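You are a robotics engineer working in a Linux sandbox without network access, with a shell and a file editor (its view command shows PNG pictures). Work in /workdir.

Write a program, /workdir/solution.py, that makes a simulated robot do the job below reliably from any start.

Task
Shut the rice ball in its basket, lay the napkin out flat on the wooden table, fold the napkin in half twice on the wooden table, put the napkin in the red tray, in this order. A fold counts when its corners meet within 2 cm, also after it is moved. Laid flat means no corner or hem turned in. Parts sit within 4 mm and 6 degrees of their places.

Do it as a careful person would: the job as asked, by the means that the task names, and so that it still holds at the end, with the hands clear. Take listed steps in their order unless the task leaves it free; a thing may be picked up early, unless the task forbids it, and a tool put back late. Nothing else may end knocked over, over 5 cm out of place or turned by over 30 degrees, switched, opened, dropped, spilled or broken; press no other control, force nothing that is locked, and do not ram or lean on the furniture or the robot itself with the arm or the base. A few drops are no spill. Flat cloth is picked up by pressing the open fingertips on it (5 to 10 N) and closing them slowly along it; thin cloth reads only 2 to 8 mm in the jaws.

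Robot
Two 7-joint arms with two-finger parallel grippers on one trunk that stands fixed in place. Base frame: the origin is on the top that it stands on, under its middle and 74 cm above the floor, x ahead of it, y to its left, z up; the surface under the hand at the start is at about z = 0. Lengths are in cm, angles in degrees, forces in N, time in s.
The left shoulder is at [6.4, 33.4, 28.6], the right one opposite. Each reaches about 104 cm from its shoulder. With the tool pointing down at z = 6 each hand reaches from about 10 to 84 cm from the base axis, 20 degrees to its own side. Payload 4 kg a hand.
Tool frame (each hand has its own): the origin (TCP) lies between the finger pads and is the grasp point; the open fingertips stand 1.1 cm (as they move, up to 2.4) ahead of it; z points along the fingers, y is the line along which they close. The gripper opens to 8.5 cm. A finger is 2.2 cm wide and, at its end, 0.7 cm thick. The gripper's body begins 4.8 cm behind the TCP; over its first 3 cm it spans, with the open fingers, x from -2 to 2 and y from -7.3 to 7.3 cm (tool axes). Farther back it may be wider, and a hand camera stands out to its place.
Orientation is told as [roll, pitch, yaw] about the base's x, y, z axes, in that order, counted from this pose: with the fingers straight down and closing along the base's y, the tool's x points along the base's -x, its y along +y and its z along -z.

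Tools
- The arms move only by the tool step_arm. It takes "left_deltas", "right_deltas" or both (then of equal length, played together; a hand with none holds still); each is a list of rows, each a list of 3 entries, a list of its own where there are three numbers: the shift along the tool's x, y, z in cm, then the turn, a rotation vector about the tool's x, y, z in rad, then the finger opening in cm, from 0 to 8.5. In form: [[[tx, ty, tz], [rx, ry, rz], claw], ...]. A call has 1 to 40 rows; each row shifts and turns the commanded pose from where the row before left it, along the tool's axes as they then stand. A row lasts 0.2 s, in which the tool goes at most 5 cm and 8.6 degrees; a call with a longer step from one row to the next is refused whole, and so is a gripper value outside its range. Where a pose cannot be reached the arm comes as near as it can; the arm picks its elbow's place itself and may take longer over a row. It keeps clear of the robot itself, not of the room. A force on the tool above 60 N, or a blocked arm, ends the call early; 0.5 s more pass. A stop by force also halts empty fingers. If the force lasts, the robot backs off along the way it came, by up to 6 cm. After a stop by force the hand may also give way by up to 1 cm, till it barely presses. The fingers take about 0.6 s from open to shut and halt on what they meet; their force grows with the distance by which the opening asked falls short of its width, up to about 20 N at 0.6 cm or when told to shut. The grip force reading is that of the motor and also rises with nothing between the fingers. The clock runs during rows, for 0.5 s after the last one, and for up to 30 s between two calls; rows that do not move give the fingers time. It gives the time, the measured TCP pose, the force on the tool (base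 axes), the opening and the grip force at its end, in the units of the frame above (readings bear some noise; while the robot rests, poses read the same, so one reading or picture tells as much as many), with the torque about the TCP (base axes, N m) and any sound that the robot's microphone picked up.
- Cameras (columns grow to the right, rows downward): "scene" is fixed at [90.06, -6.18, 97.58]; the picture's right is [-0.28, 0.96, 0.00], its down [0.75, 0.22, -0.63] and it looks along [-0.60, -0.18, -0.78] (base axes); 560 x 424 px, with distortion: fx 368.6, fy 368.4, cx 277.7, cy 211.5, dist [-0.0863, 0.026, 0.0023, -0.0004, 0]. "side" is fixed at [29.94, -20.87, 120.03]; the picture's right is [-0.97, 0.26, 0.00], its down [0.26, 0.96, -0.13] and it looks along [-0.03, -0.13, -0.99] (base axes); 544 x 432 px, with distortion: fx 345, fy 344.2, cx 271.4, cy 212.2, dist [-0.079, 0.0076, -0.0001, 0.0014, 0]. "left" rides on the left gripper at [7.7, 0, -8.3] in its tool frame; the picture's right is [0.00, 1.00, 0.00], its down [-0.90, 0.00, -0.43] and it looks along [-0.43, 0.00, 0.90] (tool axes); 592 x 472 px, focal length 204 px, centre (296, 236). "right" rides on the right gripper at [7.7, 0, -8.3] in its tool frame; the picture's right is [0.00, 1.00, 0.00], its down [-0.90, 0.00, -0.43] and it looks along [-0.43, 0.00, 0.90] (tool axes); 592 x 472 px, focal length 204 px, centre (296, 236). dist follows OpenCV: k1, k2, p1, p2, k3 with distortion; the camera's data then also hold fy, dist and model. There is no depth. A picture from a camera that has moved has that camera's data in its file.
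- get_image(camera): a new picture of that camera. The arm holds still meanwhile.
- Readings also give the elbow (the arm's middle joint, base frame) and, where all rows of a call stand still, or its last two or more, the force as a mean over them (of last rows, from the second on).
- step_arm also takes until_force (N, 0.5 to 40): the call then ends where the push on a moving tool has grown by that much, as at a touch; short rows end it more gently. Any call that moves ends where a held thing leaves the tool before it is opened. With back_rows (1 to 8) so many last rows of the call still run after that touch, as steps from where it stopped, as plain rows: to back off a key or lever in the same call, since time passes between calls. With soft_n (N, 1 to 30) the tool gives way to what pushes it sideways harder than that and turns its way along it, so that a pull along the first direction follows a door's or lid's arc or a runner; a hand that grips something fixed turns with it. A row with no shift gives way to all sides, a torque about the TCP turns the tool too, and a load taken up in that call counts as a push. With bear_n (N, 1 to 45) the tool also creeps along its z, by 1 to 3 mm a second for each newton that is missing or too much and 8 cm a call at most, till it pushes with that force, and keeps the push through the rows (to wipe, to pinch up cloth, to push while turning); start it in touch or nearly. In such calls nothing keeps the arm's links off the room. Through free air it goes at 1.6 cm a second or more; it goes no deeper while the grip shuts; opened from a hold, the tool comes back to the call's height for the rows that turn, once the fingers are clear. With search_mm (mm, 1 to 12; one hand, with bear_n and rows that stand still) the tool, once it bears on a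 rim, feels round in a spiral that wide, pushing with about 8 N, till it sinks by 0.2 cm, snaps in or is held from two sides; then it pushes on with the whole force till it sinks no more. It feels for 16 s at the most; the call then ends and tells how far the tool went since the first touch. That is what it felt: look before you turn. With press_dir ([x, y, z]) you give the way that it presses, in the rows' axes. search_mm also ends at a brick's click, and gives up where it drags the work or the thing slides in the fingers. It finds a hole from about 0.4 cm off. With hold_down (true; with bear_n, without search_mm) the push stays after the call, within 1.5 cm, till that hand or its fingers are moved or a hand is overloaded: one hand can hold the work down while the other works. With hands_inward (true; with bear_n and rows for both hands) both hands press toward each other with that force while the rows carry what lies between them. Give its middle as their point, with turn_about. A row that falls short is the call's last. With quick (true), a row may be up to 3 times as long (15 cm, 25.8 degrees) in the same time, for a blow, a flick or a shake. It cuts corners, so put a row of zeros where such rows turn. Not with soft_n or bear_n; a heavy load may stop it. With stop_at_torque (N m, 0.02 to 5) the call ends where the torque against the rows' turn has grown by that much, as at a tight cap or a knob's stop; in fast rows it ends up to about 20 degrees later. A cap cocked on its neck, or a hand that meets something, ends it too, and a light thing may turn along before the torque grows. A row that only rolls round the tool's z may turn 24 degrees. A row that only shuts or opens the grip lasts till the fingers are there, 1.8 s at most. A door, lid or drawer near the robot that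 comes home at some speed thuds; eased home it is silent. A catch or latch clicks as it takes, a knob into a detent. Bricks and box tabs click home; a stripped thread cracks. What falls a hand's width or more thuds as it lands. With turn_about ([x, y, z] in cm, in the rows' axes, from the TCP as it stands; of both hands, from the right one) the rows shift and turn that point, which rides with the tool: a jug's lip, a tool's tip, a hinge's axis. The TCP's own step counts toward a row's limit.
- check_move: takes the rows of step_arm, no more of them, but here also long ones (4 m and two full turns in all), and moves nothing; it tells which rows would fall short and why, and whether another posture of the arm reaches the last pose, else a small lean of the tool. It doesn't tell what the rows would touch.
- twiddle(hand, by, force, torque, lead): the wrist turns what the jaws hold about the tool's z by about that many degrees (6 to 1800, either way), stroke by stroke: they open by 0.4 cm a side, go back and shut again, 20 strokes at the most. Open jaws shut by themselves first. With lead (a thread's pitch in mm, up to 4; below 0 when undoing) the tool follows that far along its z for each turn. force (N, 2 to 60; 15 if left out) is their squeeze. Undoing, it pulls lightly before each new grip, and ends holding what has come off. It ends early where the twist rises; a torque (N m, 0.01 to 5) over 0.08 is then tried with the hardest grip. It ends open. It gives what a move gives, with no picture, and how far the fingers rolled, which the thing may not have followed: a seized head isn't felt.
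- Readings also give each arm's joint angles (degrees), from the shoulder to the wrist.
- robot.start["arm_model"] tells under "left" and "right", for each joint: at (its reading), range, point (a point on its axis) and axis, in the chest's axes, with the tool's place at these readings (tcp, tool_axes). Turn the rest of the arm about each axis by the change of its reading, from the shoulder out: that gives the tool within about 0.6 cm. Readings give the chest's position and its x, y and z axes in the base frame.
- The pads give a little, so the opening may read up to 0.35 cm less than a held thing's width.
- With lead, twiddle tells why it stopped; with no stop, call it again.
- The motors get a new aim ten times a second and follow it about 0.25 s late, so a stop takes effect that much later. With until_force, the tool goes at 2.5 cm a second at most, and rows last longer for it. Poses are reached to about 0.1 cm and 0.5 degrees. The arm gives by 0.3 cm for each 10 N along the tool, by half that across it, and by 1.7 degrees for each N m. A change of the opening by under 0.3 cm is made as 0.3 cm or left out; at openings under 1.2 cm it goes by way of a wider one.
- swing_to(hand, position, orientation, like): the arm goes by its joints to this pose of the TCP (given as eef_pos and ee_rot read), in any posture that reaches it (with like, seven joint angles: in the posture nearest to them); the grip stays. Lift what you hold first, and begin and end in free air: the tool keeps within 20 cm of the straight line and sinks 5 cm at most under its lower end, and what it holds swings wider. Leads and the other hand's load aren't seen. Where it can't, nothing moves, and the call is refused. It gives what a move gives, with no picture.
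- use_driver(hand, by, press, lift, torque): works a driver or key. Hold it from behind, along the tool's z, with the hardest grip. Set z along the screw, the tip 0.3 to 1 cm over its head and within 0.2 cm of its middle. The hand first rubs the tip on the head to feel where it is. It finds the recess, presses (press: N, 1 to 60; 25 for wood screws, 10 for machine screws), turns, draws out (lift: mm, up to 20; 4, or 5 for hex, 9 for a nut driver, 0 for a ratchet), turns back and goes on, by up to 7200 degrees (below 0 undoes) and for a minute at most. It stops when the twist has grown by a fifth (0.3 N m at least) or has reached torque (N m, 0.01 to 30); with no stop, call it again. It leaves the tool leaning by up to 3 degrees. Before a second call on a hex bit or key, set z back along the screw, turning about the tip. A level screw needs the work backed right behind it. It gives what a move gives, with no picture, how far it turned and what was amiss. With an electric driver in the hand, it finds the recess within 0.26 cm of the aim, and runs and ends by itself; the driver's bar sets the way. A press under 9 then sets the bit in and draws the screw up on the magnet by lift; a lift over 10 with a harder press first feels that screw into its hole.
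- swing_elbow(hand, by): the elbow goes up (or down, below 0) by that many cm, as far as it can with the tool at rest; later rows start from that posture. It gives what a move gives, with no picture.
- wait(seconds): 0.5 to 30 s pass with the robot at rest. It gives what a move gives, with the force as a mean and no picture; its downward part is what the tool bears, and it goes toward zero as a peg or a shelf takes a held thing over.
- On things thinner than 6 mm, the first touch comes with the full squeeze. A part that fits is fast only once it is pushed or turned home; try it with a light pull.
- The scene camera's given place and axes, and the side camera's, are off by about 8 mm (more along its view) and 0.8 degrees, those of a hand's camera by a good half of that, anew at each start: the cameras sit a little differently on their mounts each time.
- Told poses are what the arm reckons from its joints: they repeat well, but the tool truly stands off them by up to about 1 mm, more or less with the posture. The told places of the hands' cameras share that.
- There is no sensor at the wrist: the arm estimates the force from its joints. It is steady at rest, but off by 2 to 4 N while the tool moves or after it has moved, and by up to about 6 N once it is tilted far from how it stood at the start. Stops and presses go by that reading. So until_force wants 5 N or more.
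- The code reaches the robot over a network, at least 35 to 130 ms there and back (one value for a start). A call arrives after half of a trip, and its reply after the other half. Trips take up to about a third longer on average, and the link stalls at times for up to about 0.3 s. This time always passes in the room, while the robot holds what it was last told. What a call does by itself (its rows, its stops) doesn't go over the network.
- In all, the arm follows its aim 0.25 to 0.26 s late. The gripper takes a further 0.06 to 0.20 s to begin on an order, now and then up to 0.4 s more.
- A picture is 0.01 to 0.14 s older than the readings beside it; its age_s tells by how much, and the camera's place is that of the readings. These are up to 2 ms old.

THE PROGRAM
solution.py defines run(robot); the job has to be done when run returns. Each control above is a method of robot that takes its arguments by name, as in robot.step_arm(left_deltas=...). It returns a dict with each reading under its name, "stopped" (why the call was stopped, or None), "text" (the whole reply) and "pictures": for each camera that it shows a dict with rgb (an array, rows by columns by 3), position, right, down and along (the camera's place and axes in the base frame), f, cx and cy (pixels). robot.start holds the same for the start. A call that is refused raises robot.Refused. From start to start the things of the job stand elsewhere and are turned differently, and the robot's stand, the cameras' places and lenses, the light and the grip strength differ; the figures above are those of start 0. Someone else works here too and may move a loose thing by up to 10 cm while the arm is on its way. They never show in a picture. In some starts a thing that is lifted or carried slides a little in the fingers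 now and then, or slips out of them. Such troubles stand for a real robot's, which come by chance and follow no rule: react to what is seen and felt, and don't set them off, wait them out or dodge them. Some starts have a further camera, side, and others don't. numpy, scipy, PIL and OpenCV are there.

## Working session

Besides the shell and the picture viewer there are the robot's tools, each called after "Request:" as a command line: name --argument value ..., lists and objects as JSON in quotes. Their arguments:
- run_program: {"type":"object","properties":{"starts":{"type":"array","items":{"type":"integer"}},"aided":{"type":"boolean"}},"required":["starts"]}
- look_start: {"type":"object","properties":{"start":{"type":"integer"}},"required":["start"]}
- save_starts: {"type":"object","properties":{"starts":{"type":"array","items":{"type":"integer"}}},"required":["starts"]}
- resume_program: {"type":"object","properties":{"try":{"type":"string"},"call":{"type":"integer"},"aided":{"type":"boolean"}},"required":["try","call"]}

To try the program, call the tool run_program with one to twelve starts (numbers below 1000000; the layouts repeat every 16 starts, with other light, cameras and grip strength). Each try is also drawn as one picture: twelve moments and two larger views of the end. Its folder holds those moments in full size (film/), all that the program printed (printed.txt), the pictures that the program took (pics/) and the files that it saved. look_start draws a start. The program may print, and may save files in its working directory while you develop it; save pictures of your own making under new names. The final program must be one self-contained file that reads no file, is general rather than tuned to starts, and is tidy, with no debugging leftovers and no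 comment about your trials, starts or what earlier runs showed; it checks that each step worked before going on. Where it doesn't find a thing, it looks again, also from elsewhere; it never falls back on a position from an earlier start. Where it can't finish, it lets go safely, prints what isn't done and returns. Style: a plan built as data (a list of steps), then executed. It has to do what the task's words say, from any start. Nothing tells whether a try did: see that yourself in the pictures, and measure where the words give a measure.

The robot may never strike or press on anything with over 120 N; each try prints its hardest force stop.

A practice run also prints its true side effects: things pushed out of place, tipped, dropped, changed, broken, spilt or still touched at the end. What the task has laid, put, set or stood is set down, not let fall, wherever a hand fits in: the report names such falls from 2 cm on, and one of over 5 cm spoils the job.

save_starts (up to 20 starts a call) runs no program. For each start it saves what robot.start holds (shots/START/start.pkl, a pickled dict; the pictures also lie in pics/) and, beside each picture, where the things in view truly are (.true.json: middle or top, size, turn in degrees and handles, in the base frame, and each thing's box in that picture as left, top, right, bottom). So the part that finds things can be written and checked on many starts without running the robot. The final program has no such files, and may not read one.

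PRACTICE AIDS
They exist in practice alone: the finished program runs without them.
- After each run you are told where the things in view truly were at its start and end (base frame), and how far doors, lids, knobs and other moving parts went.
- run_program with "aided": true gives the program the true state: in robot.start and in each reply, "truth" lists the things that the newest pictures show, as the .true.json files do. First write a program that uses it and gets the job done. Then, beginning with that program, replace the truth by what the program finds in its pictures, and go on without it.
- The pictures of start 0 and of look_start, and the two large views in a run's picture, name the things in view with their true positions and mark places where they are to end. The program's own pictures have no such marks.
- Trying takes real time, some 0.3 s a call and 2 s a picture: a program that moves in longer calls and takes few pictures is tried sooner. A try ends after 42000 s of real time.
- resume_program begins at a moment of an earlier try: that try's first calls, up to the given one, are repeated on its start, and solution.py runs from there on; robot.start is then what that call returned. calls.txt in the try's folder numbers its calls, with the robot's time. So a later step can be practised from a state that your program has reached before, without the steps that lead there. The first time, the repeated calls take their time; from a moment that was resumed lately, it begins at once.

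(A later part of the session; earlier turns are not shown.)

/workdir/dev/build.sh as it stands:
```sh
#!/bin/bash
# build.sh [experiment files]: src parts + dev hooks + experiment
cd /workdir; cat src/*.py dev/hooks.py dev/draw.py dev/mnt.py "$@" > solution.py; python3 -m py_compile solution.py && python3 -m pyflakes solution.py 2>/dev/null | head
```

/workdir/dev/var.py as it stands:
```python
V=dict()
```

```bash
cd /workdir && cat src/50_* src/60_* src/65_*
```

```text
# ---------------------------------------------------------------- handling cloth

EMPTY, CRAMMED = 0.08, 1.6      # the jaws read less with no cloth in them, and more only with something else

# The opening at the start of a pinch, how hard the fingertips bear on the cloth, and the steps in which they close.
Pinch = namedtuple("Pinch", "opening press step")
DEEP = Pinch(5.0, 9.0, 0.6)
FINE = Pinch(3.2, 13.0, 0.33)
CORNER = Pinch(6.0, 6.0, 0.5)
STACK = Pinch(8.2, 6.0, 0.5)


def holding(rig, hands):
    return all(EMPTY < rig.gap(h) < CRAMMED for h in hands)


def hover(rig, grips, opening, height=2.5):
    return rig.travel_all({h: g.shifted(z=height) for h, g in grips.items()}, gap=opening)


def touch_down(rig, grips, opening):
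    """Brings the fingertips just above the cloth; gives what each hand's force reads there."""
    shorter = 1.3 * (opening / 8.5) ** 3
    rig.sweep({h: [g.shifted(z=0.4 - shorter)] for h, g in grips.items()}, 2.5, gap=opening)
    return {h: float(np.clip(rig.force(h)[2], -2.0, 5.0)) for h in grips}


def pinch(rig, grips, kind, drifts=None):
    """From above: presses the open fingertips down and closes them, while each hand moves by its drift.

    The jaws shut fully only when they are off the table, so it ends with a slight lift.
    """
    bias = touch_down(rig, grips, kind.opening)
    force = kind.press + float(np.mean(list(bias.values())))
    gaps = [*np.arange(kind.opening - kind.step, 1.19, -kind.step), 0.0]
    rig.fingers(grips, [kind.opening] * 5, bear_n=force)
    rig.fingers(grips, gaps, drifts, bear_n=force)
    rig.fingers(grips, [0.0], bear_n=force)
    rig.sweep({h: [rig.pose(h).shifted(z=0.5)] for h in grips}, 0.6)
    log('   PINCH', [rig.gap(h) for h in grips], 'bias', list(bias.values())); nap('pinched')  #DEV
    return holding(rig, grips)


def stroke(rig, spots, shift):
    """Presses the fingertips lightly on the cloth and draws it along the table, the hands parting a little."""
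    apart = 0.4 * unit(spots["left"] - spots["right"])
    shifts, grips = {"left": shift + apart, "right": shift - apart}, {}
    for hand, spot in spots.items():
        yaw = rig.pick_yaw(hand, spot, 0.0)
        lean = max((rig.reachable(hand, at, 0.0, yaw).lean for at in (spot, spot + shift)), key=np.linalg.norm)
        grips[hand] = tip_pose(spot, 0.0, yaw, lean)
    hover(rig, grips, 2.0)
    force = 4.0 + float(np.mean(list(touch_down(rig, grips, 2.0).values())))
    rig.fingers(HANDS, [2.0] * 6, bear_n=force)
    rig.play(rig.rows({h: [rig.pose(h).shifted(shifts[h])] for h in HANDS}, 1.0), bear_n=force)
    rig.rise(HANDS, 6.0)
    nap('stroked')  #DEV


def let_go(rig, hands):
    rig.fingers(hands, [2.0, 3.5, 5.0])
    rig.rise(hands)


def drop_cloth(rig):
    """Lowers whatever cloth is in the jaws to the table, lets go of it and leaves both hands in free air."""
    hands = [h for h in HANDS if rig.asked[h] < 1.0]
    high = {h: [rig.reachable(h, rig.pose(h).tips, 1.5, rig.pose(h).yaw, level=False)] for h in hands
            if holding(rig, [h]) and rig.pose(h).tips[2] > 2.5}
    if high:
        rig.sweep(high, 2.5, until_force=8.0)
    if hands:
        let_go(rig, hands)


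def carry(rig, stations, speed):
    """Moves both hands as they stand; a station gives the place midway between their fingertips, and the height."""
    held = {h: rig.pose(h) for h in HANDS}
    middle = between_hands(rig)
    return rig.sweep({h: [tip_pose(at.tips[:2] + place - middle, height, at.yaw, at.lean) for place, height in stations]
                      for h, at in held.items()}, speed)


def between_hands(rig):
    return np.mean([rig.pose(h).tips[:2] for h in HANDS], axis=0)


class Pair:
    """Both hands, with the cloth hanging from the line between them.

    The line's heading runs from the left hand to the right one. A hand keeps its angle
    to that line, unless it is given the angle that it is to take.
    """

    def __init__(self, rig, **angles):
        self.rig = rig
        self.measure()
        self.yaws = {h: rig.pose(h).yaw - self.line for h in HANDS}
        for hand, angle in angles.items():
            self.yaws[hand] += wrap(angle - self.yaws[hand], 180.0)

    def measure(self):
        a, b = (self.rig.pose(h).tips for h in HANDS)
        self.middle, self.height = (a + b)[:2] / 2, (a + b)[2] / 2
        self.line, self.width = wrap(heading(b - a) + 90.0) - 90.0, dist(a, b)

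    def poses(self, middle, height, line=None, width=None):
        line, width = self.line if line is None else line, width or self.width
        return {h: self.rig.reachable(h, middle - side * toward(line) * width / 2, height, line + self.yaws[h], level=False)
                for h, side in zip(HANDS, (1, -1))}

    def sweep(self, stations, speed, **options):
        arrived = self.rig.sweep({h: [poses[h] for poses in stations] for h in HANDS}, speed, **options)
        self.measure()
        return arrived

    def hang(self, middle, height, line, width):
        """Lifts the cloth and carries it to where it is to be laid from."""
        stations = [{h: self.rig.pose(h).shifted(z=0.12 * height) for h in HANDS}]
        for moved, risen, widened in ((0.3, 0.6, 0.5), (0.7, 0.95, 1.0), (1.0, 1.0, 1.0)):
            stations.append(self.poses(self.middle + (middle - self.middle) * moved, height * risen,
                                       self.line + (line - self.line) * moved,
                                       self.width + (width - self.width) * widened))
        arrived = self.sweep(stations, 3.5)
        for hand in HANDS:
            self.rig.raise_elbow(hand)
        nap('hung')  #DEV
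        return arrived

    def tighten(self, most):
        """Draws the hands apart till the cloth is taut between them."""
        self.sweep([self.poses(self.middle, self.height, width=most)], 0.4, until_force=6.0)
        log('   TIGHT to', self.width, 'most', most, str(self.rig.state['stopped'])[:30], [self.rig.gap(h) for h in HANDS])  #DEV
        if self.rig.state["stopped"]:
            self.width -= 1.0

    def follow(self, way, path, speed=3.0):
        """Moves to the line's left (way 1) or right, along a path of distances and heights."""
        ahead = left_of(toward(self.line)) * way
        arrived = self.sweep([self.poses(self.middle + ahead * gone, height) for gone, height in path], speed)
        nap('laid')  #DEV
        return arrived

    def lay(self, way, run, end=0.3, speed=3.0):
        """Brushes the hanging hem over the table and lays the rest down after it."""
        top = self.height
        return self.follow(way, ((5.0, top - 2.8), ((run + 3.5) / 2, (top + end) / 2 - 0.3), (run - 1.5, end + 2.2), (run, end)), speed)


# ---------------------------------------------------------------- looking about

class Job:
    """The robot, and what it has found out about the things on the table."""

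    def __init__(self, robot):
        self.rig = Rig(robot)
        self.table = self.tray = self.tray_home = self.cloth = None
        self.places = {}
        self.layings = 0

    def picture_over(self, hand, xy, height, yaw=None, lean=5.0):
        self.rig.travel(hand, self.rig.look_pose(hand, xy, height, yaw, lean))
        return self.rig.picture(hand)

    def rest_pose(self, hand):
        """A place at the hand's own side, out of the other's way and view."""
        xy = (37.0, 27.0 if hand == "left" else -36.0)
        return pose(xy, 24.0, self.rig.free_yaw(hand, xy))

    def rest(self, hand):
        if dist(self.rig.pose(hand).p, self.rest_pose(hand).p) > 2.0:
            self.rig.travel(hand, self.rest_pose(hand))

    def lookouts(self):
        """Spots from above which, taken together, the right hand's camera sees the table; the nearest first."""
        front, right = self.table.front, self.table.right
        spots = [(front - 13.0, right + 26.0), (front - 38.0, right + 18.0), (front - 20.0, right + 55.0),
                 (front - 20.0, right + 88.0)]
        return sorted(np.array(spots), key=lambda spot: dist(spot, self.rig.pose("right").p[:2]))

    def cloth_in(self, picture, centre, half, z=0.1, beside_tray=True, least=60.0):
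        view = TopView(picture, centre, half, z)
        allowed = self.table.holds(view.grid, -0.1)
        for arm in self.rig.arms.values():
            allowed &= np.linalg.norm(view.grid - arm.base, axis=-1) > 7.0
        if beside_tray:
            allowed &= ~self.tray.covers(view.grid, 0.7)
        cloth = Cloth.find(view, allowed, least)
        show(cloth)  #DEV
        return cloth

    def view_cloth(self, centre, height, half, z=0.1, hand="right", yaw=None, **options):
        """Looks down on the napkin with one hand's camera, the other hand being out of the way."""
        rig = self.rig
        above = rig.look_pose(hand, centre, height, rig.free_yaw(hand, centre, 90) if yaw is None else yaw)
        rig.travel_all({OTHER[hand]: self.rest_pose(OTHER[hand]), hand: above})
        self.cloth = self.cloth_in(rig.picture(hand), centre, half, z, **options)
        if self.cloth:
            self.places["napkin"] = self.cloth.middle
        return self.cloth

    def cloth_below(self, hand, z=0.1):
        """The part of the napkin around the place that the hand hovers over."""
        return self.cloth_in(self.rig.picture(hand), self.rig.pose(hand).tips, 11.0, z, least=12.0)

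    def has_room(self, spot):
        """Whether the open jaws can be pressed on the table there."""
        return bool(self.table.holds(spot, -0.3) and spot[1] > self.table.right + 9.0 and not self.tray.covers(spot, 4.0)
                    and all(dist(spot, arm.base) > 13.0 for arm in self.rig.arms.values())
                    and dist(spot, self.places.get("basket", (np.inf, 0.0))) > 12.0)

    @property
    def tray_place(self):
        """Where the tray stands while the napkin is worked on: in front of the left arm."""
        return np.array([self.table.front - 19.0, min(27.5, self.table.left - TRAY / 2 - 2.0)])

    @property
    def work_place(self):
        """The middle of the clear part of the table, where the napkin is laid out."""
        return np.array([self.table.front - 20.5, self.tray_place[1] - 34.5])


def calibrate(rig, hand):
    """Finds how the hand's camera sits on its mount, from two pictures that agree."""
    found, spot = [], rig.arms[hand].base + (26.0, -8.0)
    for shift, z in ((0.0, 13.0), (3.0, 15.0), (0.0, 18.0), (6.0, 17.0), (3.0, 22.0)):
        rig.travel(hand, pose(spot + (shift, 0.0), z, 90.0), gap=8.5)
        error = mount_error(rig.picture(hand), rig.pose(hand), rig.gap(hand))
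        log('   CAL', hand, None if error is None else np.round(error * 10))  #DEV
        if error is not None:
            agreeing = [e for e in found if dist(e, error) < 0.15]
            if agreeing:
                rig.mounts[hand] += (agreeing[0] + error) / 2
                return
            found.append(error)
    if found:
        rig.mounts[hand] += np.median(found, axis=0)


def look_about(job):
    """Calibrates both hand cameras and finds the table's edges and the tray."""
    for hand in HANDS:
        calibrate(job.rig, hand)
    for spot, height in (((40.0, 18.0), 46.0), ((44.0, 20.0), 38.0), ((40.0, 8.0), 50.0), ((46.0, 14.0), 42.0)):
        picture = job.picture_over("left", spot, height, 180.0)
        job.table = job.table or find_table(picture)
        job.tray = job.table and find_tray(picture, job.table, spot, 40.0)
        log('   TABLE', job.table and np.array(job.table) - TRUTH.get('wooden table', {}).get('top', [0, 0])[:2] - [39.85, 69.5])  #DEV
        if job.tray:
            return True
    return False


# ---------------------------------------------------------------- the tray

def look_at_tray(job):
    last = job.tray.middle
    for shift, height in (((2.0, -6.0), 38.0), ((4.0, -10.0), 46.0), ((4.0, -20.0), 46.0), ((10.0, -2.0), 46.0)):
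        spot = np.maximum(np.minimum(last + shift, (50.0, job.table.left - 20.0)), (36.0, -12.0))
        tray = find_tray(job.picture_over("left", spot, height, 180.0), job.table, last, 32.0)
        log('   TRAY', tray and tray.middle, tray and tray.turn, TRUTH.get('red tray', {}).get('centre'), TRUTH.get('red tray', {}).get('yaw'))  #DEV
        if tray:
            job.tray = tray
            return tray
    raise Failed("the tray is not to be seen")


def slide_tray(job, goal, within):
    """Takes the tray by its rim and slides it along the table, till it is seen to stand at the goal."""
    rig = job.rig
    if rig.pose("right").p[1] > -34.0:
        job.rest("right")
    for attempt in range(5):
        tray = look_at_tray(job)
        turn = wrap(goal.turn - tray.turn, 90.0)
        if dist(tray.middle, goal.middle) < within and abs(turn) < 4.0:
            return True
        if attempt < 4 and rig.travel("left", tray.rim_pose(6.5), gap=3.2, over=10.0):
            if rig.go("left", tray.rim_pose(3.4), speed=2.5, until_force=12.0):
                rig.fingers(["left"], [0.0, 0.0])
                if rig.gap("left") > 0.15:
                    job.tray_home = job.tray_home or tray
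                    rig.go("left", Tray(goal.middle, tray.turn + turn).rim_pose(3.4), speed=3.0)
                    job.tray = goal
                rig.fingers(["left"], [2.5])
            rig.rise(["left"])
    return False


def make_room(job):
    return slide_tray(job, Tray(job.tray_place, 0.0), 1.5)


def return_tray(job):
    return job.tray_home is None or slide_tray(job, job.tray_home, 1.5)


# ---------------------------------------------------------------- the rice ball, the basket and its lid

BALL_GRIP = 4.6          # height of the TCP over the foot of a ball that it holds
KNOB_GRIP = 6.6          # and over the lower edge of the lid
SEEN_FROM = {"rice ball": 24.0, "lid": 26.0, "basket": 27.0}


def find_thing(name, picture, table, centre, half):
    if name == "basket":
        return find_basket(picture, table, centre, half)
    if name == "rice ball":
        return find_ball(picture, table, centre, half)
    for foot in (BOARD / 2, LID_SEAT, BASKET_RIM):
        place = find_lid(picture, table, centre, half, foot)
        if place is not None:
            return place
    return None


def locate(job, name):
    """Where a thing stands, and a picture from straight above it; it is sought all over if need be."""
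    for lookout in [None] + job.lookouts():
        if lookout is not None:
            picture = job.picture_over("right", lookout, 44.0)
            seen = {thing: find_thing(thing, picture, job.table, lookout, 28.0) for thing in SEEN_FROM}
            job.places.update({thing: place for thing, place in seen.items() if place is not None})
        place = job.places.pop(name, None)
        for _ in range(3):
            if place is None:
                break
            picture = job.picture_over("right", place, SEEN_FROM[name], lean=0.0)
            guess, place = place, find_thing(name, picture, job.table, place, 13.0)
            log('   SEEN', name, None if place is None else (place - truth_of(name)) * 10)  #DEV
            if place is not None and dist(place, guess) < 1.5:
                job.places[name] = place
                return place, picture
    raise Failed("the %s is not to be seen" % name)


def grip_yaw(job, name, wanted):
    """A heading for taking a thing: the open jaws clear of the others, and as wanted if it can be."""
    arm, now, place = job.rig.arms["right"], job.rig.pose("right").yaw, job.places[name]
    others = [p for thing, p in job.places.items() if dist(p, place) > 5.0]

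    def worth(yaw):
        jaws = place + np.outer(np.linspace(-7.3, 7.3, 9), toward(yaw + 90.0))
        room = min([0.0] + [np.linalg.norm(jaws - other, axis=1).min() - 7.0 for other in others])
        wrist = min([30.0] + [arm.wrist_room(pose(p, 5.0, yaw)) for p in (place, job.places.get("basket", place))])
        askew = 0.0 if wanted is None else abs(wrap(yaw - wanted, 180.0))
        return 50.0 * room + 10.0 * wrist - askew - 0.05 * abs(yaw - now)

    return max(np.arange(-90.0, 400.0, 5.0), key=worth)


def reach_for(job, name, grip, opening):
    """Lowers the open jaws round a thing, if it is still there; tells whether they got there without a touch."""
    rig = job.rig
    rig.travel("right", grip.at_height(15.0), gap=opening)
    seen = find_thing(name, rig.picture("right"), job.table, grip.p[:2], 6.0)
    if seen is None or dist(seen, grip.p[:2]) > 1.3:
        return None
    rig.go("right", grip, speed=2.5, until_force=7.0)
    return not rig.state["stopped"]


def squeeze_ball(rig):
    """Closes the jaws in small steps till they just hold the soft ball."""
    for gap in np.arange(2 * BALL_RADIUS, 2 * BALL_RADIUS - 1.0, -0.15):
        rig.fingers(["right"], [gap + 0.45, gap, gap])
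        if rig.state["right_grasp_force"] > 6.5:
            rig.wait(0.5)
            if rig.state["right_grasp_force"] > 6.0:
                return True
    return False


def set_down(rig, hand):
    """Lowers what the hand holds till it stands on something, and lets go."""
    rig.go(hand, rig.pose(hand).at_height(SHUT_TIP + 1.0), speed=2.5, until_force=6.0)
    rig.fingers([hand], [min(8.5, rig.gap(hand) + 0.6)] * 2)
    rig.rise([hand], 12.0)


def ball_in_basket(job):
    basket, picture = locate(job, "basket")
    ball = find_ball(picture, job.table, basket, 7.0, BASKET_FLOOR)
    return ball is not None and dist(ball, basket) < 1.8


def put_ball_in_basket(job):
    rig = job.rig
    if "basket" not in job.places:
        locate(job, "basket")
    ball, picture = locate(job, "rice ball")
    share, board = board_under(picture, job.table, ball, BALL_RADIUS + 0.85)
    foot = BOARD * np.clip((share - 0.24) / 0.25, 0.0, 1.0)
    grip = pose(ball, foot + BALL_GRIP, grip_yaw(job, "rice ball", board if 0.15 < share < 0.6 else None))
    log('   BALL share', share, 'foot', float(foot), TRUTH.get('sticky rice ball', {}).get('centre'), TRUTH.get('sticky rice ball', {}).get('tilt'))  #DEV
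    if not (reach_for(job, "rice ball", grip, 7.5) and squeeze_ball(rig)):
        rig.go("right", grip.at_height(15.0), gap=7.5)
        return False
    log('   GRIP', rig.asked['right'], rig.gap('right'), rig.state['right_grasp_force'])  #DEV
    rig.go("right", grip.at_height(15.5), speed=3.0)
    for _ in range(3):
        if rig.state["right_grasp_force"] < 2.5:
            break
        over = pose(locate(job, "basket")[0], 15.5, rig.pose("right").yaw)
        rig.go("right", over, speed=3.0)
        if rig.state["right_grasp_force"] < 2.5:
            break
        # Any deeper, the rim would wedge the fingers together and crush the ball.
        lowest = BASKET_RIM + 1.9 + 0.5 * (rig.gap("right") - 5.2)
        rig.go("right", over.at_height(lowest), speed=0.5, until_force=5.0)
        log('   IN z', rig.pose('right').p[2], rig.state['stopped'], rig.state['right_grasp_force'])  #DEV
        if rig.pose("right").p[2] < lowest + 0.8:
            rig.fingers(["right"], [rig.gap("right") + 0.4] * 2)
            rig.go("right", over, speed=2.0)
            break
        rig.go("right", over, speed=3.0)
    else:
        rig.go("right", grip.at_height(15.5), speed=3.0)
        set_down(rig, "right")
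    rig.fingers(["right"], [7.5])
    return ball_in_basket(job)


def holds_lid(rig):
    return abs(rig.gap("right") - 2 * KNOB_RADIUS) < 0.4


def basket_is_shut(job):
    basket = job.places["basket"]
    picture = job.picture_over("right", basket, 29.0, lean=0.0)
    lid = find_lid(picture, job.table, basket, 8.0, LID_SEAT)
    log('   SHUT', None if lid is None else (lid - basket) * 10, TRUTH.get('woven lid', {}).get('centre'), TRUTH.get('woven lid', {}).get('tilt'))  #DEV
    return lid is not None and dist(lid, basket) < 1.2


def seat_lid(job):
    """Lowers the held lid onto the basket and feels it into place."""
    rig = job.rig
    over = pose(locate(job, "basket")[0], BASKET_RIM + KNOB_GRIP + 3.5, rig.pose("right").yaw)
    rig.go("right", over, over.shifted(z=-2.2), speed=3.0)
    if not holds_lid(rig):
        return False
    seated = LID_SEAT + KNOB_GRIP
    rig.go("right", over.at_height(seated - 1.8), speed=0.5, until_force=6.0)
    touched = bool(rig.state["stopped"])
    log('   SEAT', rig.pose('right').p[2], rig.state['stopped'])  #DEV
    if touched and holds_lid(rig) and rig.pose("right").p[2] > seated + 0.3:
        rig.fingers(["right"], [0.0] * 8, bear_n=8.0, search_mm=8)
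        log('   SEAT search', rig.pose('right').p[2], rig.state['stopped'])  #DEV
    if touched and rig.pose("right").p[2] < seated + 1.0:
        return True
    rig.go("right", over, speed=3.0)
    return False


def shut_basket(job):
    rig = job.rig
    lid, picture = locate(job, "lid")
    share, board = board_under(picture, job.table, lid, LID_RADIUS + 1.1)
    grip = pose(lid, KNOB_GRIP + 0.75 * BOARD * min(1.0, share / 0.12),
                grip_yaw(job, "lid", board + 90.0 if share > 0.03 else None))
    log('   LID share', share, TRUTH.get('woven lid', {}).get('centre'), TRUTH.get('woven lid', {}).get('tilt'))  #DEV
    clear = reach_for(job, "lid", grip, 5.0)
    if clear is None:
        return False
    if not clear:
        rig.go("right", rig.pose("right").shifted(z=0.4))
    rig.fingers(["right"], [0.0] * 3)
    seated = False
    if holds_lid(rig):
        rig.go("right", grip.at_height(BASKET_RIM + KNOB_GRIP + 3.5), speed=3.0)
        seated = any(holds_lid(rig) and seat_lid(job) for _ in range(3))
    if holds_lid(rig) and not seated:
        rig.go("right", grip.at_height(rig.pose("right").p[2]), speed=3.0)
        set_down(rig, "right")
    rig.fingers(["right"], [5.0] * 2)
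    rig.rise(["right"], 7.0)
    return seated and basket_is_shut(job)
```

```bash
cd /workdir && cat src/70_* src/90_* dev/hooks.py dev/full.py dev/from.py dev/bv.sh
```

```text
# ---------------------------------------------------------------- laying the napkin out

CORNER_DEPTH = 1.3       # how far inside its tip a corner is taken
HEM_STEP = 9.0           # how far from a corner the crumpled napkin is taken by its hem


def find_napkin(job):
    """Looks at the napkin from straight above it; it is sought all over if need be."""
    for spot in [job.places["napkin"]] + job.lookouts() if "napkin" in job.places else job.lookouts():
        for _ in range(3):
            spot = np.clip(spot, (12.0, job.table.right + 12.0), (job.table.front - 10.0, 5.0))
            cloth = job.view_cloth(spot, 46.0 if spot[1] > -45.0 else 38.0, 26.0)
            if cloth is None:
                break
            if dist(cloth.middle, spot) < 7.0:
                return cloth
            spot = cloth.middle
        if cloth:
            return cloth
    raise Failed("the napkin is not to be seen")


def take_corners(job, corners, way):
    """Squeezes each corner, given by its tip and the way into the cloth, between the fingertips.

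    That draws in the hem, so each hand gives way toward the other as it closes. The hands
    are set so that they can go on to lay the cloth forward (way 1) or backward.
    """
    rig, aims = job.rig, {}
    for hand, (tip, inward) in corners.items():
        spot, yaw, side = tip + inward * CORNER_DEPTH, heading(inward), SIDE[hand]
        if not job.has_room(spot):
            return False
        path = [job.work_place + (ahead, side * NAPKIN / 2) for ahead in (-22.0, 22.0)]
        yaw = rig.pick_yaw(hand, spot, yaw, wrap(-side * (90.0 + 45.0 * way) - yaw), path)
        aims[hand] = rig.reachable(hand, spot, 0.0, yaw)
    for within in (1.5, 2.5):
        hover(rig, aims, CORNER.opening, 10.0)
        grips = dict(aims)
        for hand, (tip, _) in corners.items():
            cloth = job.cloth_below(hand)
            corner = cloth and cloth.corner_at(tip, within)
            log('   CORNER', hand, tip, corner and (corner.tip - tip) * 10)  #DEV
            if corner:
                grips[hand] = aims[hand].shifted(corner.tip - tip)
            elif cloth is None or np.linalg.norm(cloth.outline - tip, axis=1).min() > 2.0:
                return False
        left, right = ((grips.get(h) or rig.pose(h)).tips[:2] for h in HANDS)
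        give = unit(right - left) * 0.75 * (CORNER_DEPTH + FINGER_WIDTH / 2)
        if pinch(rig, grips, CORNER, {"left": give, "right": -give}):
            return True
        let_go(rig, grips)
    return False


def lay_curtain(job, way):
    """Lets the napkin hang from the hem between the hands and lays it down, forward (way 1) or backward.

    Backward, it is drawn up over the table's front edge, which combs out corners that are turned under.
    """
    pair = Pair(job.rig, left=-45.0 * way, right=45.0 * way)
    end = job.work_place + (way * (NAPKIN / 2 - 1.0), 0.0)
    run = NAPKIN + 4.5 if way > 0 else job.table.front + 5.0 - end[0]
    pair.hang(end - (way * run, 0.0), NAPKIN + 0.5, -90.0, min(pair.width, 28.0))
    pair.tighten(NAPKIN - 1.8)
    if way > 0:
        pair.lay(way, run)
    else:
        pair.follow(way, ((1.0, 28.0), (13.0, 25.0), (26.0, 16.0), (run - 1.5, 2.5), (run, 0.3)))


def corner_grip(cloth, point):
    """The tip and the way into the cloth at a corner of the outline, true or not."""
    corner = cloth.corner_at(point)
    if corner:
        return corner.tip, unit(corner.u + corner.v)
    near = cloth.mask & (np.linalg.norm(cloth.view.grid - point, axis=-1) < 5.0)
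    return point, unit(cloth.view.grid[near].mean(0) - point)


def lift_by_hem(job):
    """Takes the napkin by a hem, a little way from its best corner; gives whether that hem is blue, or None."""
    rig, cloth = job.rig, job.cloth
    line, choices = cloth.outline, []
    for corner in cloth.corners:
        at = np.linalg.norm(line - corner.tip, axis=1).argmin()
        for sense, hem, blue in ((1, corner.u, corner.blue[0]), (-1, corner.v, corner.blue[1])):
            middle, along = fit_line(line[(at + sense * (int(10 * HEM_STEP) + np.arange(-25, 25))) % len(line)])
            straight = (middle - corner.tip) @ hem - 2 * abs(cross(hem, middle - corner.tip)) + 5 * along @ hem
            inward = left_of(along) * sense
            spot = middle + inward * 1.8
            if job.has_room(spot):
                choices.append((60 * corner.match + straight, spot, inward, blue))
    if not choices:
        free = [spot for spot in cloth.view.grid[cloth.depth > 1.5][::20] if job.has_room(spot)]
        if not free:
            raise Failed("the napkin lies where no hand can take it")
        choices = [(0.0, min(free, key=lambda spot: dist(spot, job.work_place)), toward(90.0), 0)]
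    _, spot, inward, blue = max(choices, key=lambda choice: choice[0])
    grip = rig.reachable("right", spot, 0.0, rig.pick_yaw("right", spot, heading(inward)))
    log('   Q', spot, 'blue', blue)  #DEV
    hover(rig, {"right": grip}, DEEP.opening, 6.0)
    return blue if pinch(rig, {"right": grip}, DEEP) else None


def trail_napkin(job):
    """Lets the napkin hang from the right hand and trails it over the table; gives where its end should lie."""
    rig, held = job.rig, job.rig.pose("right")
    arm, start = rig.arms["right"], job.work_place + (-3.0, 15.0)
    arc = [arm.base + 28.0 * toward(bearing) for bearing in np.arange(arm.bearing(held.p), 10.0, 35.0)]
    places = arc or [held.p[:2]]
    yaws = np.linspace(held.yaw, 180.0, len(places) + 1)
    rig.go("right", held.shifted(z=17.0), *[pose(p, 50.0, yaw) for p, yaw in zip(places, yaws)],
           tip_pose(start, 43.0, 180.0), speed=4.5)
    rig.raise_elbow("right")
    nap('hang')  #DEV
    end = max(start[1] - 50.0, -38.0)
    path = ((0.1, 35.0), (0.2, 31.0), (0.55, 26.0), (0.9, 14.0), (1.0, 13.0))
    rig.go("right", *[tip_pose((start[0], start[1] + share * (end - start[1])), height, 180.0) for share, height in path],
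           speed=3.0)
    return np.array([start[0], end + 26.0])


def untangle(job):
    """Opens a crumpled napkin.

    Hung from a hem near one corner, its lowest point is the opposite corner. Stretched
    between the two and laid down, it shows a third corner, next to the second one.
    """
    rig = job.rig
    blue = lift_by_hem(job)
    if blue is None:
        return
    trail = trail_napkin(job)
    job.places["napkin"] = trail - (0.0, 10.0)
    cloth = job.cloth_in(job.picture_over("left", trail, 30.0, 90.0), trail, 22.0)
    if cloth is None or not holding(rig, ["right"]):
        return
    held = rig.pose("right").tips[:2]
    far = max(cloth.outline, key=lambda point: dist(point, held))
    corner = next((c for c in cloth.corners if dist(c.tip, held) > dist(far, held) - 5.0), None)
    way = 1
    if corner and corner.blue[0] != corner.blue[1]:
        hem, other = (corner.u, corner.v) if corner.blue[0] != blue else (corner.v, corner.u)
        way = 1 if hem[0] < other[0] else -1
    log('   A', corner and corner.match, corner and corner.blue, 'way', way)  #DEV
    if not take_corners(job, {"left": corner_grip(cloth, corner.tip if corner else far)}, -way):
        return
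    pair, run = Pair(rig, left=0.0), 31.0
    pair.hang(job.work_place + (-way * run / 2, 0.0), 30.0, -90.0, min(pair.width, 36.0))
    pair.tighten(42.0)
    pair.lay(way, run, 1.5)
    let_go(rig, ["right"])
    job.places["napkin"] = job.work_place
    cloth = job.cloth_in(job.picture_over("right", job.work_place - (0.0, 7.0), 38.0), job.work_place, 26.0)
    if cloth is None or not holding(rig, ["left"]):
        return
    held = rig.pose("left").tips[:2]
    free = [c for c in cloth.corners if 22.0 < dist(c.tip, held) < 37.0 and min((held - c.tip) * (way, 1)) > 10.0]
    log('   D', [(round(c.match, 2), c.blue) for c in free])  #DEV
    if free and take_corners(job, {"right": corner_grip(cloth, free[0].tip)}, -way):
        lay_curtain(job, -way)


def best_hem(job):
    """The side of the outline whose ends look most like true corners, by the hand that is to take each end."""
    cloth, choices = job.cloth, []
    quad, weave = cloth.quad(), Weave(cloth)
    matches = [corner.match if corner else 0.2 for corner in map(cloth.corner_at, quad)]
    if weave.whole:
        matches = [min(max(match, 0.6), 1.2 - 0.6 * weave.shortfall(end)) for match, end in zip(matches, quad)]
    for i in range(4):
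        for left, right, combed in ((i, i - 1, False), (i - 1, i, True)):
            length = dist(quad[left], quad[right])
            lengthwise = abs(unit(quad[left] - quad[right])[0])
            free = all(job.has_room(quad[k] + unit(cloth.middle - quad[k]) * CORNER_DEPTH) for k in (left, right))
            if 22.0 < length < NAPKIN + 2.5 and quad[left][1] > quad[right][1] - 12.0 and free:
                worth = 2 * min(matches[left], matches[right]) + matches[left] + matches[right]
                choices.append((worth + 0.15 * min(length, NAPKIN - 0.5) - 0.2 * lengthwise + 0.5 * combed, left, right))
    log('   HEMS', np.array(matches) * 10, quad, choices and max(choices))  #DEV
    return dict(zip(HANDS, quad[list(max(choices)[1:])])) if choices else None


def lay_again(job, ends):
    """Takes the napkin by the ends of a hem and lays it down anew, so that the rest is brushed out."""
    way = 1 if cross(ends["right"] - ends["left"], job.cloth.middle - ends["left"]) < 0 else -1
    if take_corners(job, {hand: corner_grip(job.cloth, end) for hand, end in ends.items()}, way):
        job.places["napkin"] = job.work_place
        lay_curtain(job, way)


def smooth(job):
    """Draws the open napkin a little way by its front or rear hem, which pulls out ridges and ripples."""
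    way = -1 if job.cloth.middle[0] > job.work_place[0] - 1.0 else 1
    left, right = job.cloth.ends()[way > 0]
    ahead = left_of(unit(right - left)) * way
    spots = {"left": left + unit(right - left) * 5.0, "right": right + unit(left - right) * 5.0}
    stroke(job.rig, {hand: spot - 2.8 * ahead for hand, spot in spots.items()}, 3.0 * ahead)


def lies_flat(job):
    cloth = job.cloth
    log('   FLAT? area %.3f' % (cloth.area / NAPKIN ** 2), 'marks', len(Weave(cloth).marks), 'spread', Weave(cloth).spread_out(), TRUTH.get('napkin', {}).get('lies_open'), 'off', cloth.middle - job.work_place)  #DEV
    return cloth.area > 0.96 * NAPKIN ** 2 and Weave(cloth).spread_out()


def lay_out(job):
    """One more attempt at opening the napkin, by the way that fits how it lies."""
    if job.cloth is None:
        find_napkin(job)
    job.layings += 1
    half_open = job.cloth.area > (0.6 if job.layings % 3 else 0.8) * NAPKIN ** 2
    ends = best_hem(job) if half_open and dist(job.cloth.middle, job.work_place) < 14.0 else None
    if ends:
        lay_again(job, ends)
    else:
        untangle(job)
    drop_cloth(job.rig)
    find_napkin(job)
    lies_flat(job)  #DEV
    for least in (0.9, 0.97):
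        if job.cloth.area < least * NAPKIN ** 2 or dist(job.cloth.middle, job.work_place) > 7.0:
            break
        smooth(job)
        find_napkin(job)
        if lies_flat(job):
            return True
    return False


# ---------------------------------------------------------------- the plan

# A step's act tells whether it was seen to work. If not, the plan goes back to the step named
# as back, or tries the same one again, unless the step has failed as often as it may.
Step = namedtuple("Step", "name act tries back", defaults=[None])

CLEAR_TRAY = "see that the tray is empty"
LAY_OUT = "lay the napkin out flat"
TO_EDGE = "slide the napkin's end over the table's edge"
CHECK_FOLDS = "check both folds"
PLAN = [
    Step("find the table's edges and the tray", look_about, 2),
    Step("put the rice ball in the basket", put_ball_in_basket, 6),
    Step("put the lid on the basket", shut_basket, 6),
    Step(CLEAR_TRAY, clear_tray, 6),
    Step("slide the tray aside", make_room, 2),
    Step(LAY_OUT, lay_out, 14),
    Step("fold the napkin in half", fold_once, 4, LAY_OUT),
    Step(TO_EDGE, slide_to_edge, 4, LAY_OUT),
    Step("fold the napkin in half again", fold_again, 5, TO_EDGE),
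    Step(CHECK_FOLDS, check_folds, 4, CLEAR_TRAY),
    Step("bring the tray", bring_tray, 2),
    Step("put the napkin in the tray", put_in_tray, 5, CHECK_FOLDS),
    Step("slide the tray back", return_tray, 2),
]


def withdraw(job):
    """Sets down whatever is held, returns the tray and takes both hands clear."""
    rig = job.rig
    if rig.gap("right") > max(1.5, rig.asked["right"] + 0.05):
        set_down(rig, "right")
    drop_cloth(rig)
    return_tray(job)


def run(robot):
    robot = Spy(robot); log('LAYOUT', layout() if 'rice basket' in TRUTH else None)  #DEV
    job, names = Job(robot), [step.name for step in PLAN]
    left, index = [step.tries for step in PLAN], 0
    try:
        while index < len(PLAN):
            step = PLAN[index]
            worked = step.act(job)
            log('STEP', step.act.__name__, worked, 't=%.0f' % job.rig.state['time_s'], 'call', robot.n); worked = verdict(job, step, worked)  #DEV
            left[index] -= not worked
            if not left[index]:
                raise Failed("no try is left")
            index = index + 1 if worked else names.index(step.back or step.name)
        print("Done.")
    except (Failed, robot.Refused) as trouble:
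        print("Not done (%s): %s." % (trouble, "; ".join(names[index:])))
        log('FAILED', trouble)  #DEV
        try:
            withdraw(job)
        except (Failed, robot.Refused) as trouble:
            print("The tray is not back in its place (%s)." % trouble)
    job.rig.travel_all({hand: job.rest_pose(hand) for hand in HANDS})
    log('END', 't=%.0f' % job.rig.state['time_s'], 'real', _time.time() - robot.t0)  #DEV


# ---- dev overlay
import time as _time, json as _json, builtins as _b
_LOG=open('log.txt','a')
def log(*a):
    _LOG.write(' '.join(str(np.round(x,1).tolist()) if isinstance(x,np.ndarray) else ('%.2f'%x if isinstance(x,float) else str(x)) for x in a).replace(', ',',')+'\n'); _LOG.flush()
TRUTH={}
class Spy:
    def __init__(s,r):
        s.r=r; s.Refused=r.Refused; s.start=s.last=r.start; s.n=0; s.t0=_time.time(); s.keep(r.start)
    def keep(s,o):
        for x in o.get('truth') or []: TRUTH[x['name']]=x
    def __getattr__(s,name):
        f=getattr(s.r,name)
        def call(**kw):
            s.n+=1
            try: o=f(**kw)
            except s.Refused as e:
                log('#%d'%s.n,name,'REFUSED',str(e)[:200]); raise
            s.keep(o)
            if name=='get_image':
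                p=o['pictures'][kw['camera']]
                cv2.imwrite('p%03d_%s.png'%(s.n,kw['camera']),p['rgb'][...,::-1])
                _json.dump({'cam':{k:(v.tolist() if isinstance(v,np.ndarray) else v) for k,v in p.items() if k!='rgb'},'truth':TRUTH,'state':{k:v for k,v in getattr(s,'last',s.start).items() if k.startswith(('left_','right_'))}},open('p%03d_%s.json'%(s.n,kw['camera']),'w'))
                log('#%d'%s.n,'pic',kw['camera'])
            elif name!='check_move':
                s.last=o
                hs=[h for h in HANDS if h+'_deltas' in kw or kw.get('hand')==h]
                extra=[l for l in o['text'].split('\n') if not l.startswith(('left_','right_','chest','time_s','left joints','right joints'))]
                log('#%d t=%.1f %s'%(s.n,o['time_s'],name[:5]),*['%s %s %s g%.2f/%.0f F%s el%s j7=%.0f'%(h[0].upper(),np.round(o[h+'_eef_pos'],1).tolist(),np.round(o[h+'_ee_rot']).astype(int).tolist(),o[h+'_finger_gap'],o[h+'_grasp_force'],np.round(o[h+'_force']).astype(int).tolist(),np.round(o[h+'_elbow']).astype(int).tolist(),o[h+'_joint angles'][6]) for h in hs],'!! '+' / '.join(extra)[:260] if extra else '')
            return o
        return call
def nap(tag=''):
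    n=TRUTH.get('napkin')
    if n: log('   NAP',tag,n['own_corners'],n['lies_open'],'top',n['top_z'])
def own(): return np.array(TRUTH['napkin']['own_corners'],float) if 'napkin' in TRUTH else np.zeros((4,3))
LAY=[[42.8, -52.2], [45.5, -45.8], [43.6, -55.7], [45.6, -49.8], [45.1, -48.1], [50.1, -52.0], [46.8, -57.5], [46.9, -50.3], [43.1, -49.0], [47.6, -50.3], [46.6, -53.7], [43.1, -51.7], [50.1, -47.3], [44.1, -49.5], [44.6, -47.0], [50.4, -50.7]]
def layout():
    return int(np.argmin(np.linalg.norm(np.array(LAY)-TRUTH['rice basket']['centre'][:2],axis=1)))
def mismatch(tag):
    if 'napkin' in TRUTH:
        oc=own(); log('   MISS',tag,sorted(round(dist(oc[i],oc[j]),1) for i in range(4) for j in range(i)),'top',TRUTH['napkin']['top_z'],'open',TRUTH['napkin']['lies_open'])
SHOWN=[0]
def show(cl):
    SHOWN[0]+=1; nap('v%02d'%SHOWN[0])
    if cl is not None: cv2.imwrite('v%02d.png'%SHOWN[0],draw(cl,own() if 'napkin' in TRUTH else np.zeros((0,3))))
def resumed(robot):
    robot=Spy(robot); job=Job(robot); T=TRUTH; job.rig.picture('scene'); tb=T['wooden table']['top']
    job.table=Table(tb[0]+39.85,tb[1]+69.5); job.tray=job.tray_home=Tray(np.array(T['red tray']['centre'][:2]),wrap(T['red tray']['yaw'],90))
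    job.rig.mounts={h:np.array(m) for h,m in MOUNTS[layout()].items()}; job.places['napkin']=C()
    return job
def stack(tag):
    if 'napkin' not in TRUTH: return
    c=own(); m=np.median(c[:,:2],0)
    log('   ST',tag,'%.1f/%.1f'%(max(dist(a,b) for a in c for b in c),max(dist(a[:2],b[:2]) for a in c for b in c)),' '.join('(%.1f %.1f|%.1f)'%(*(p[:2]-m),p[2]) for p in c),'o%.2f t%.1f'%(TRUTH['napkin']['lies_open'],TRUTH['napkin']['top_z']))
def truth_of(name): return np.array(TRUTH.get({'rice ball':'sticky rice ball','lid':'woven lid','basket':'rice basket'}[name],{}).get('centre',[0,0])[:2])
def C(): return np.array(TRUTH['napkin']['centre'][:2])
def rel(rig,tag):
    if 'napkin' not in TRUTH: return
    c=own(); out=[]
    for h in HANDS:
        at=rig.pose(h)
        for i in range(4):
            if dist(c[i],at.tips)<7: out.append('%s c%d %s'%(h[0],i,np.round((c[i]-at.tips)@at.axes,1).tolist()))
    log('   MARK rel',tag,*out)
def verdict(job,step,worked):
    if step.act is lay_out and not worked and job.layings>=V.get('most',7): raise Failed('dev: enough layings')
    if step.act in (fold_once,check_folds,put_in_tray) and not worked and V.get('once'): raise Failed('dev: no redo')
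    return worked
def run(robot):
    job=resumed(robot); job.layings=1; names=[s.name for s in PLAN]; index=[s.act.__name__ for s in PLAN].index(V['first'])
    if V.get('park'): make_room(job)
    if V['first'] in ('slide_to_edge','fold_again'): view_strip(job,C())
    elif V['first'] in ('lay_out','fold_once'): find_napkin(job)
    for _ in range(V.get('steps',8)):
        step=PLAN[index]; worked=step.act(job); log('STEP',step.act.__name__,worked,'call',job.rig.robot.n); log('   MARK STEP',step.act.__name__,worked)
        if step.act.__name__==V.get('last','put_in_tray') or not(worked or V.get('redo')): break
        index=index+1 if worked else names.index(step.back or step.name)
#!/bin/bash
# bv.sh experiment "dict args"
cd /workdir; echo "V=dict($2)" > dev/var.py; dev/build.sh dev/var.py $1
```

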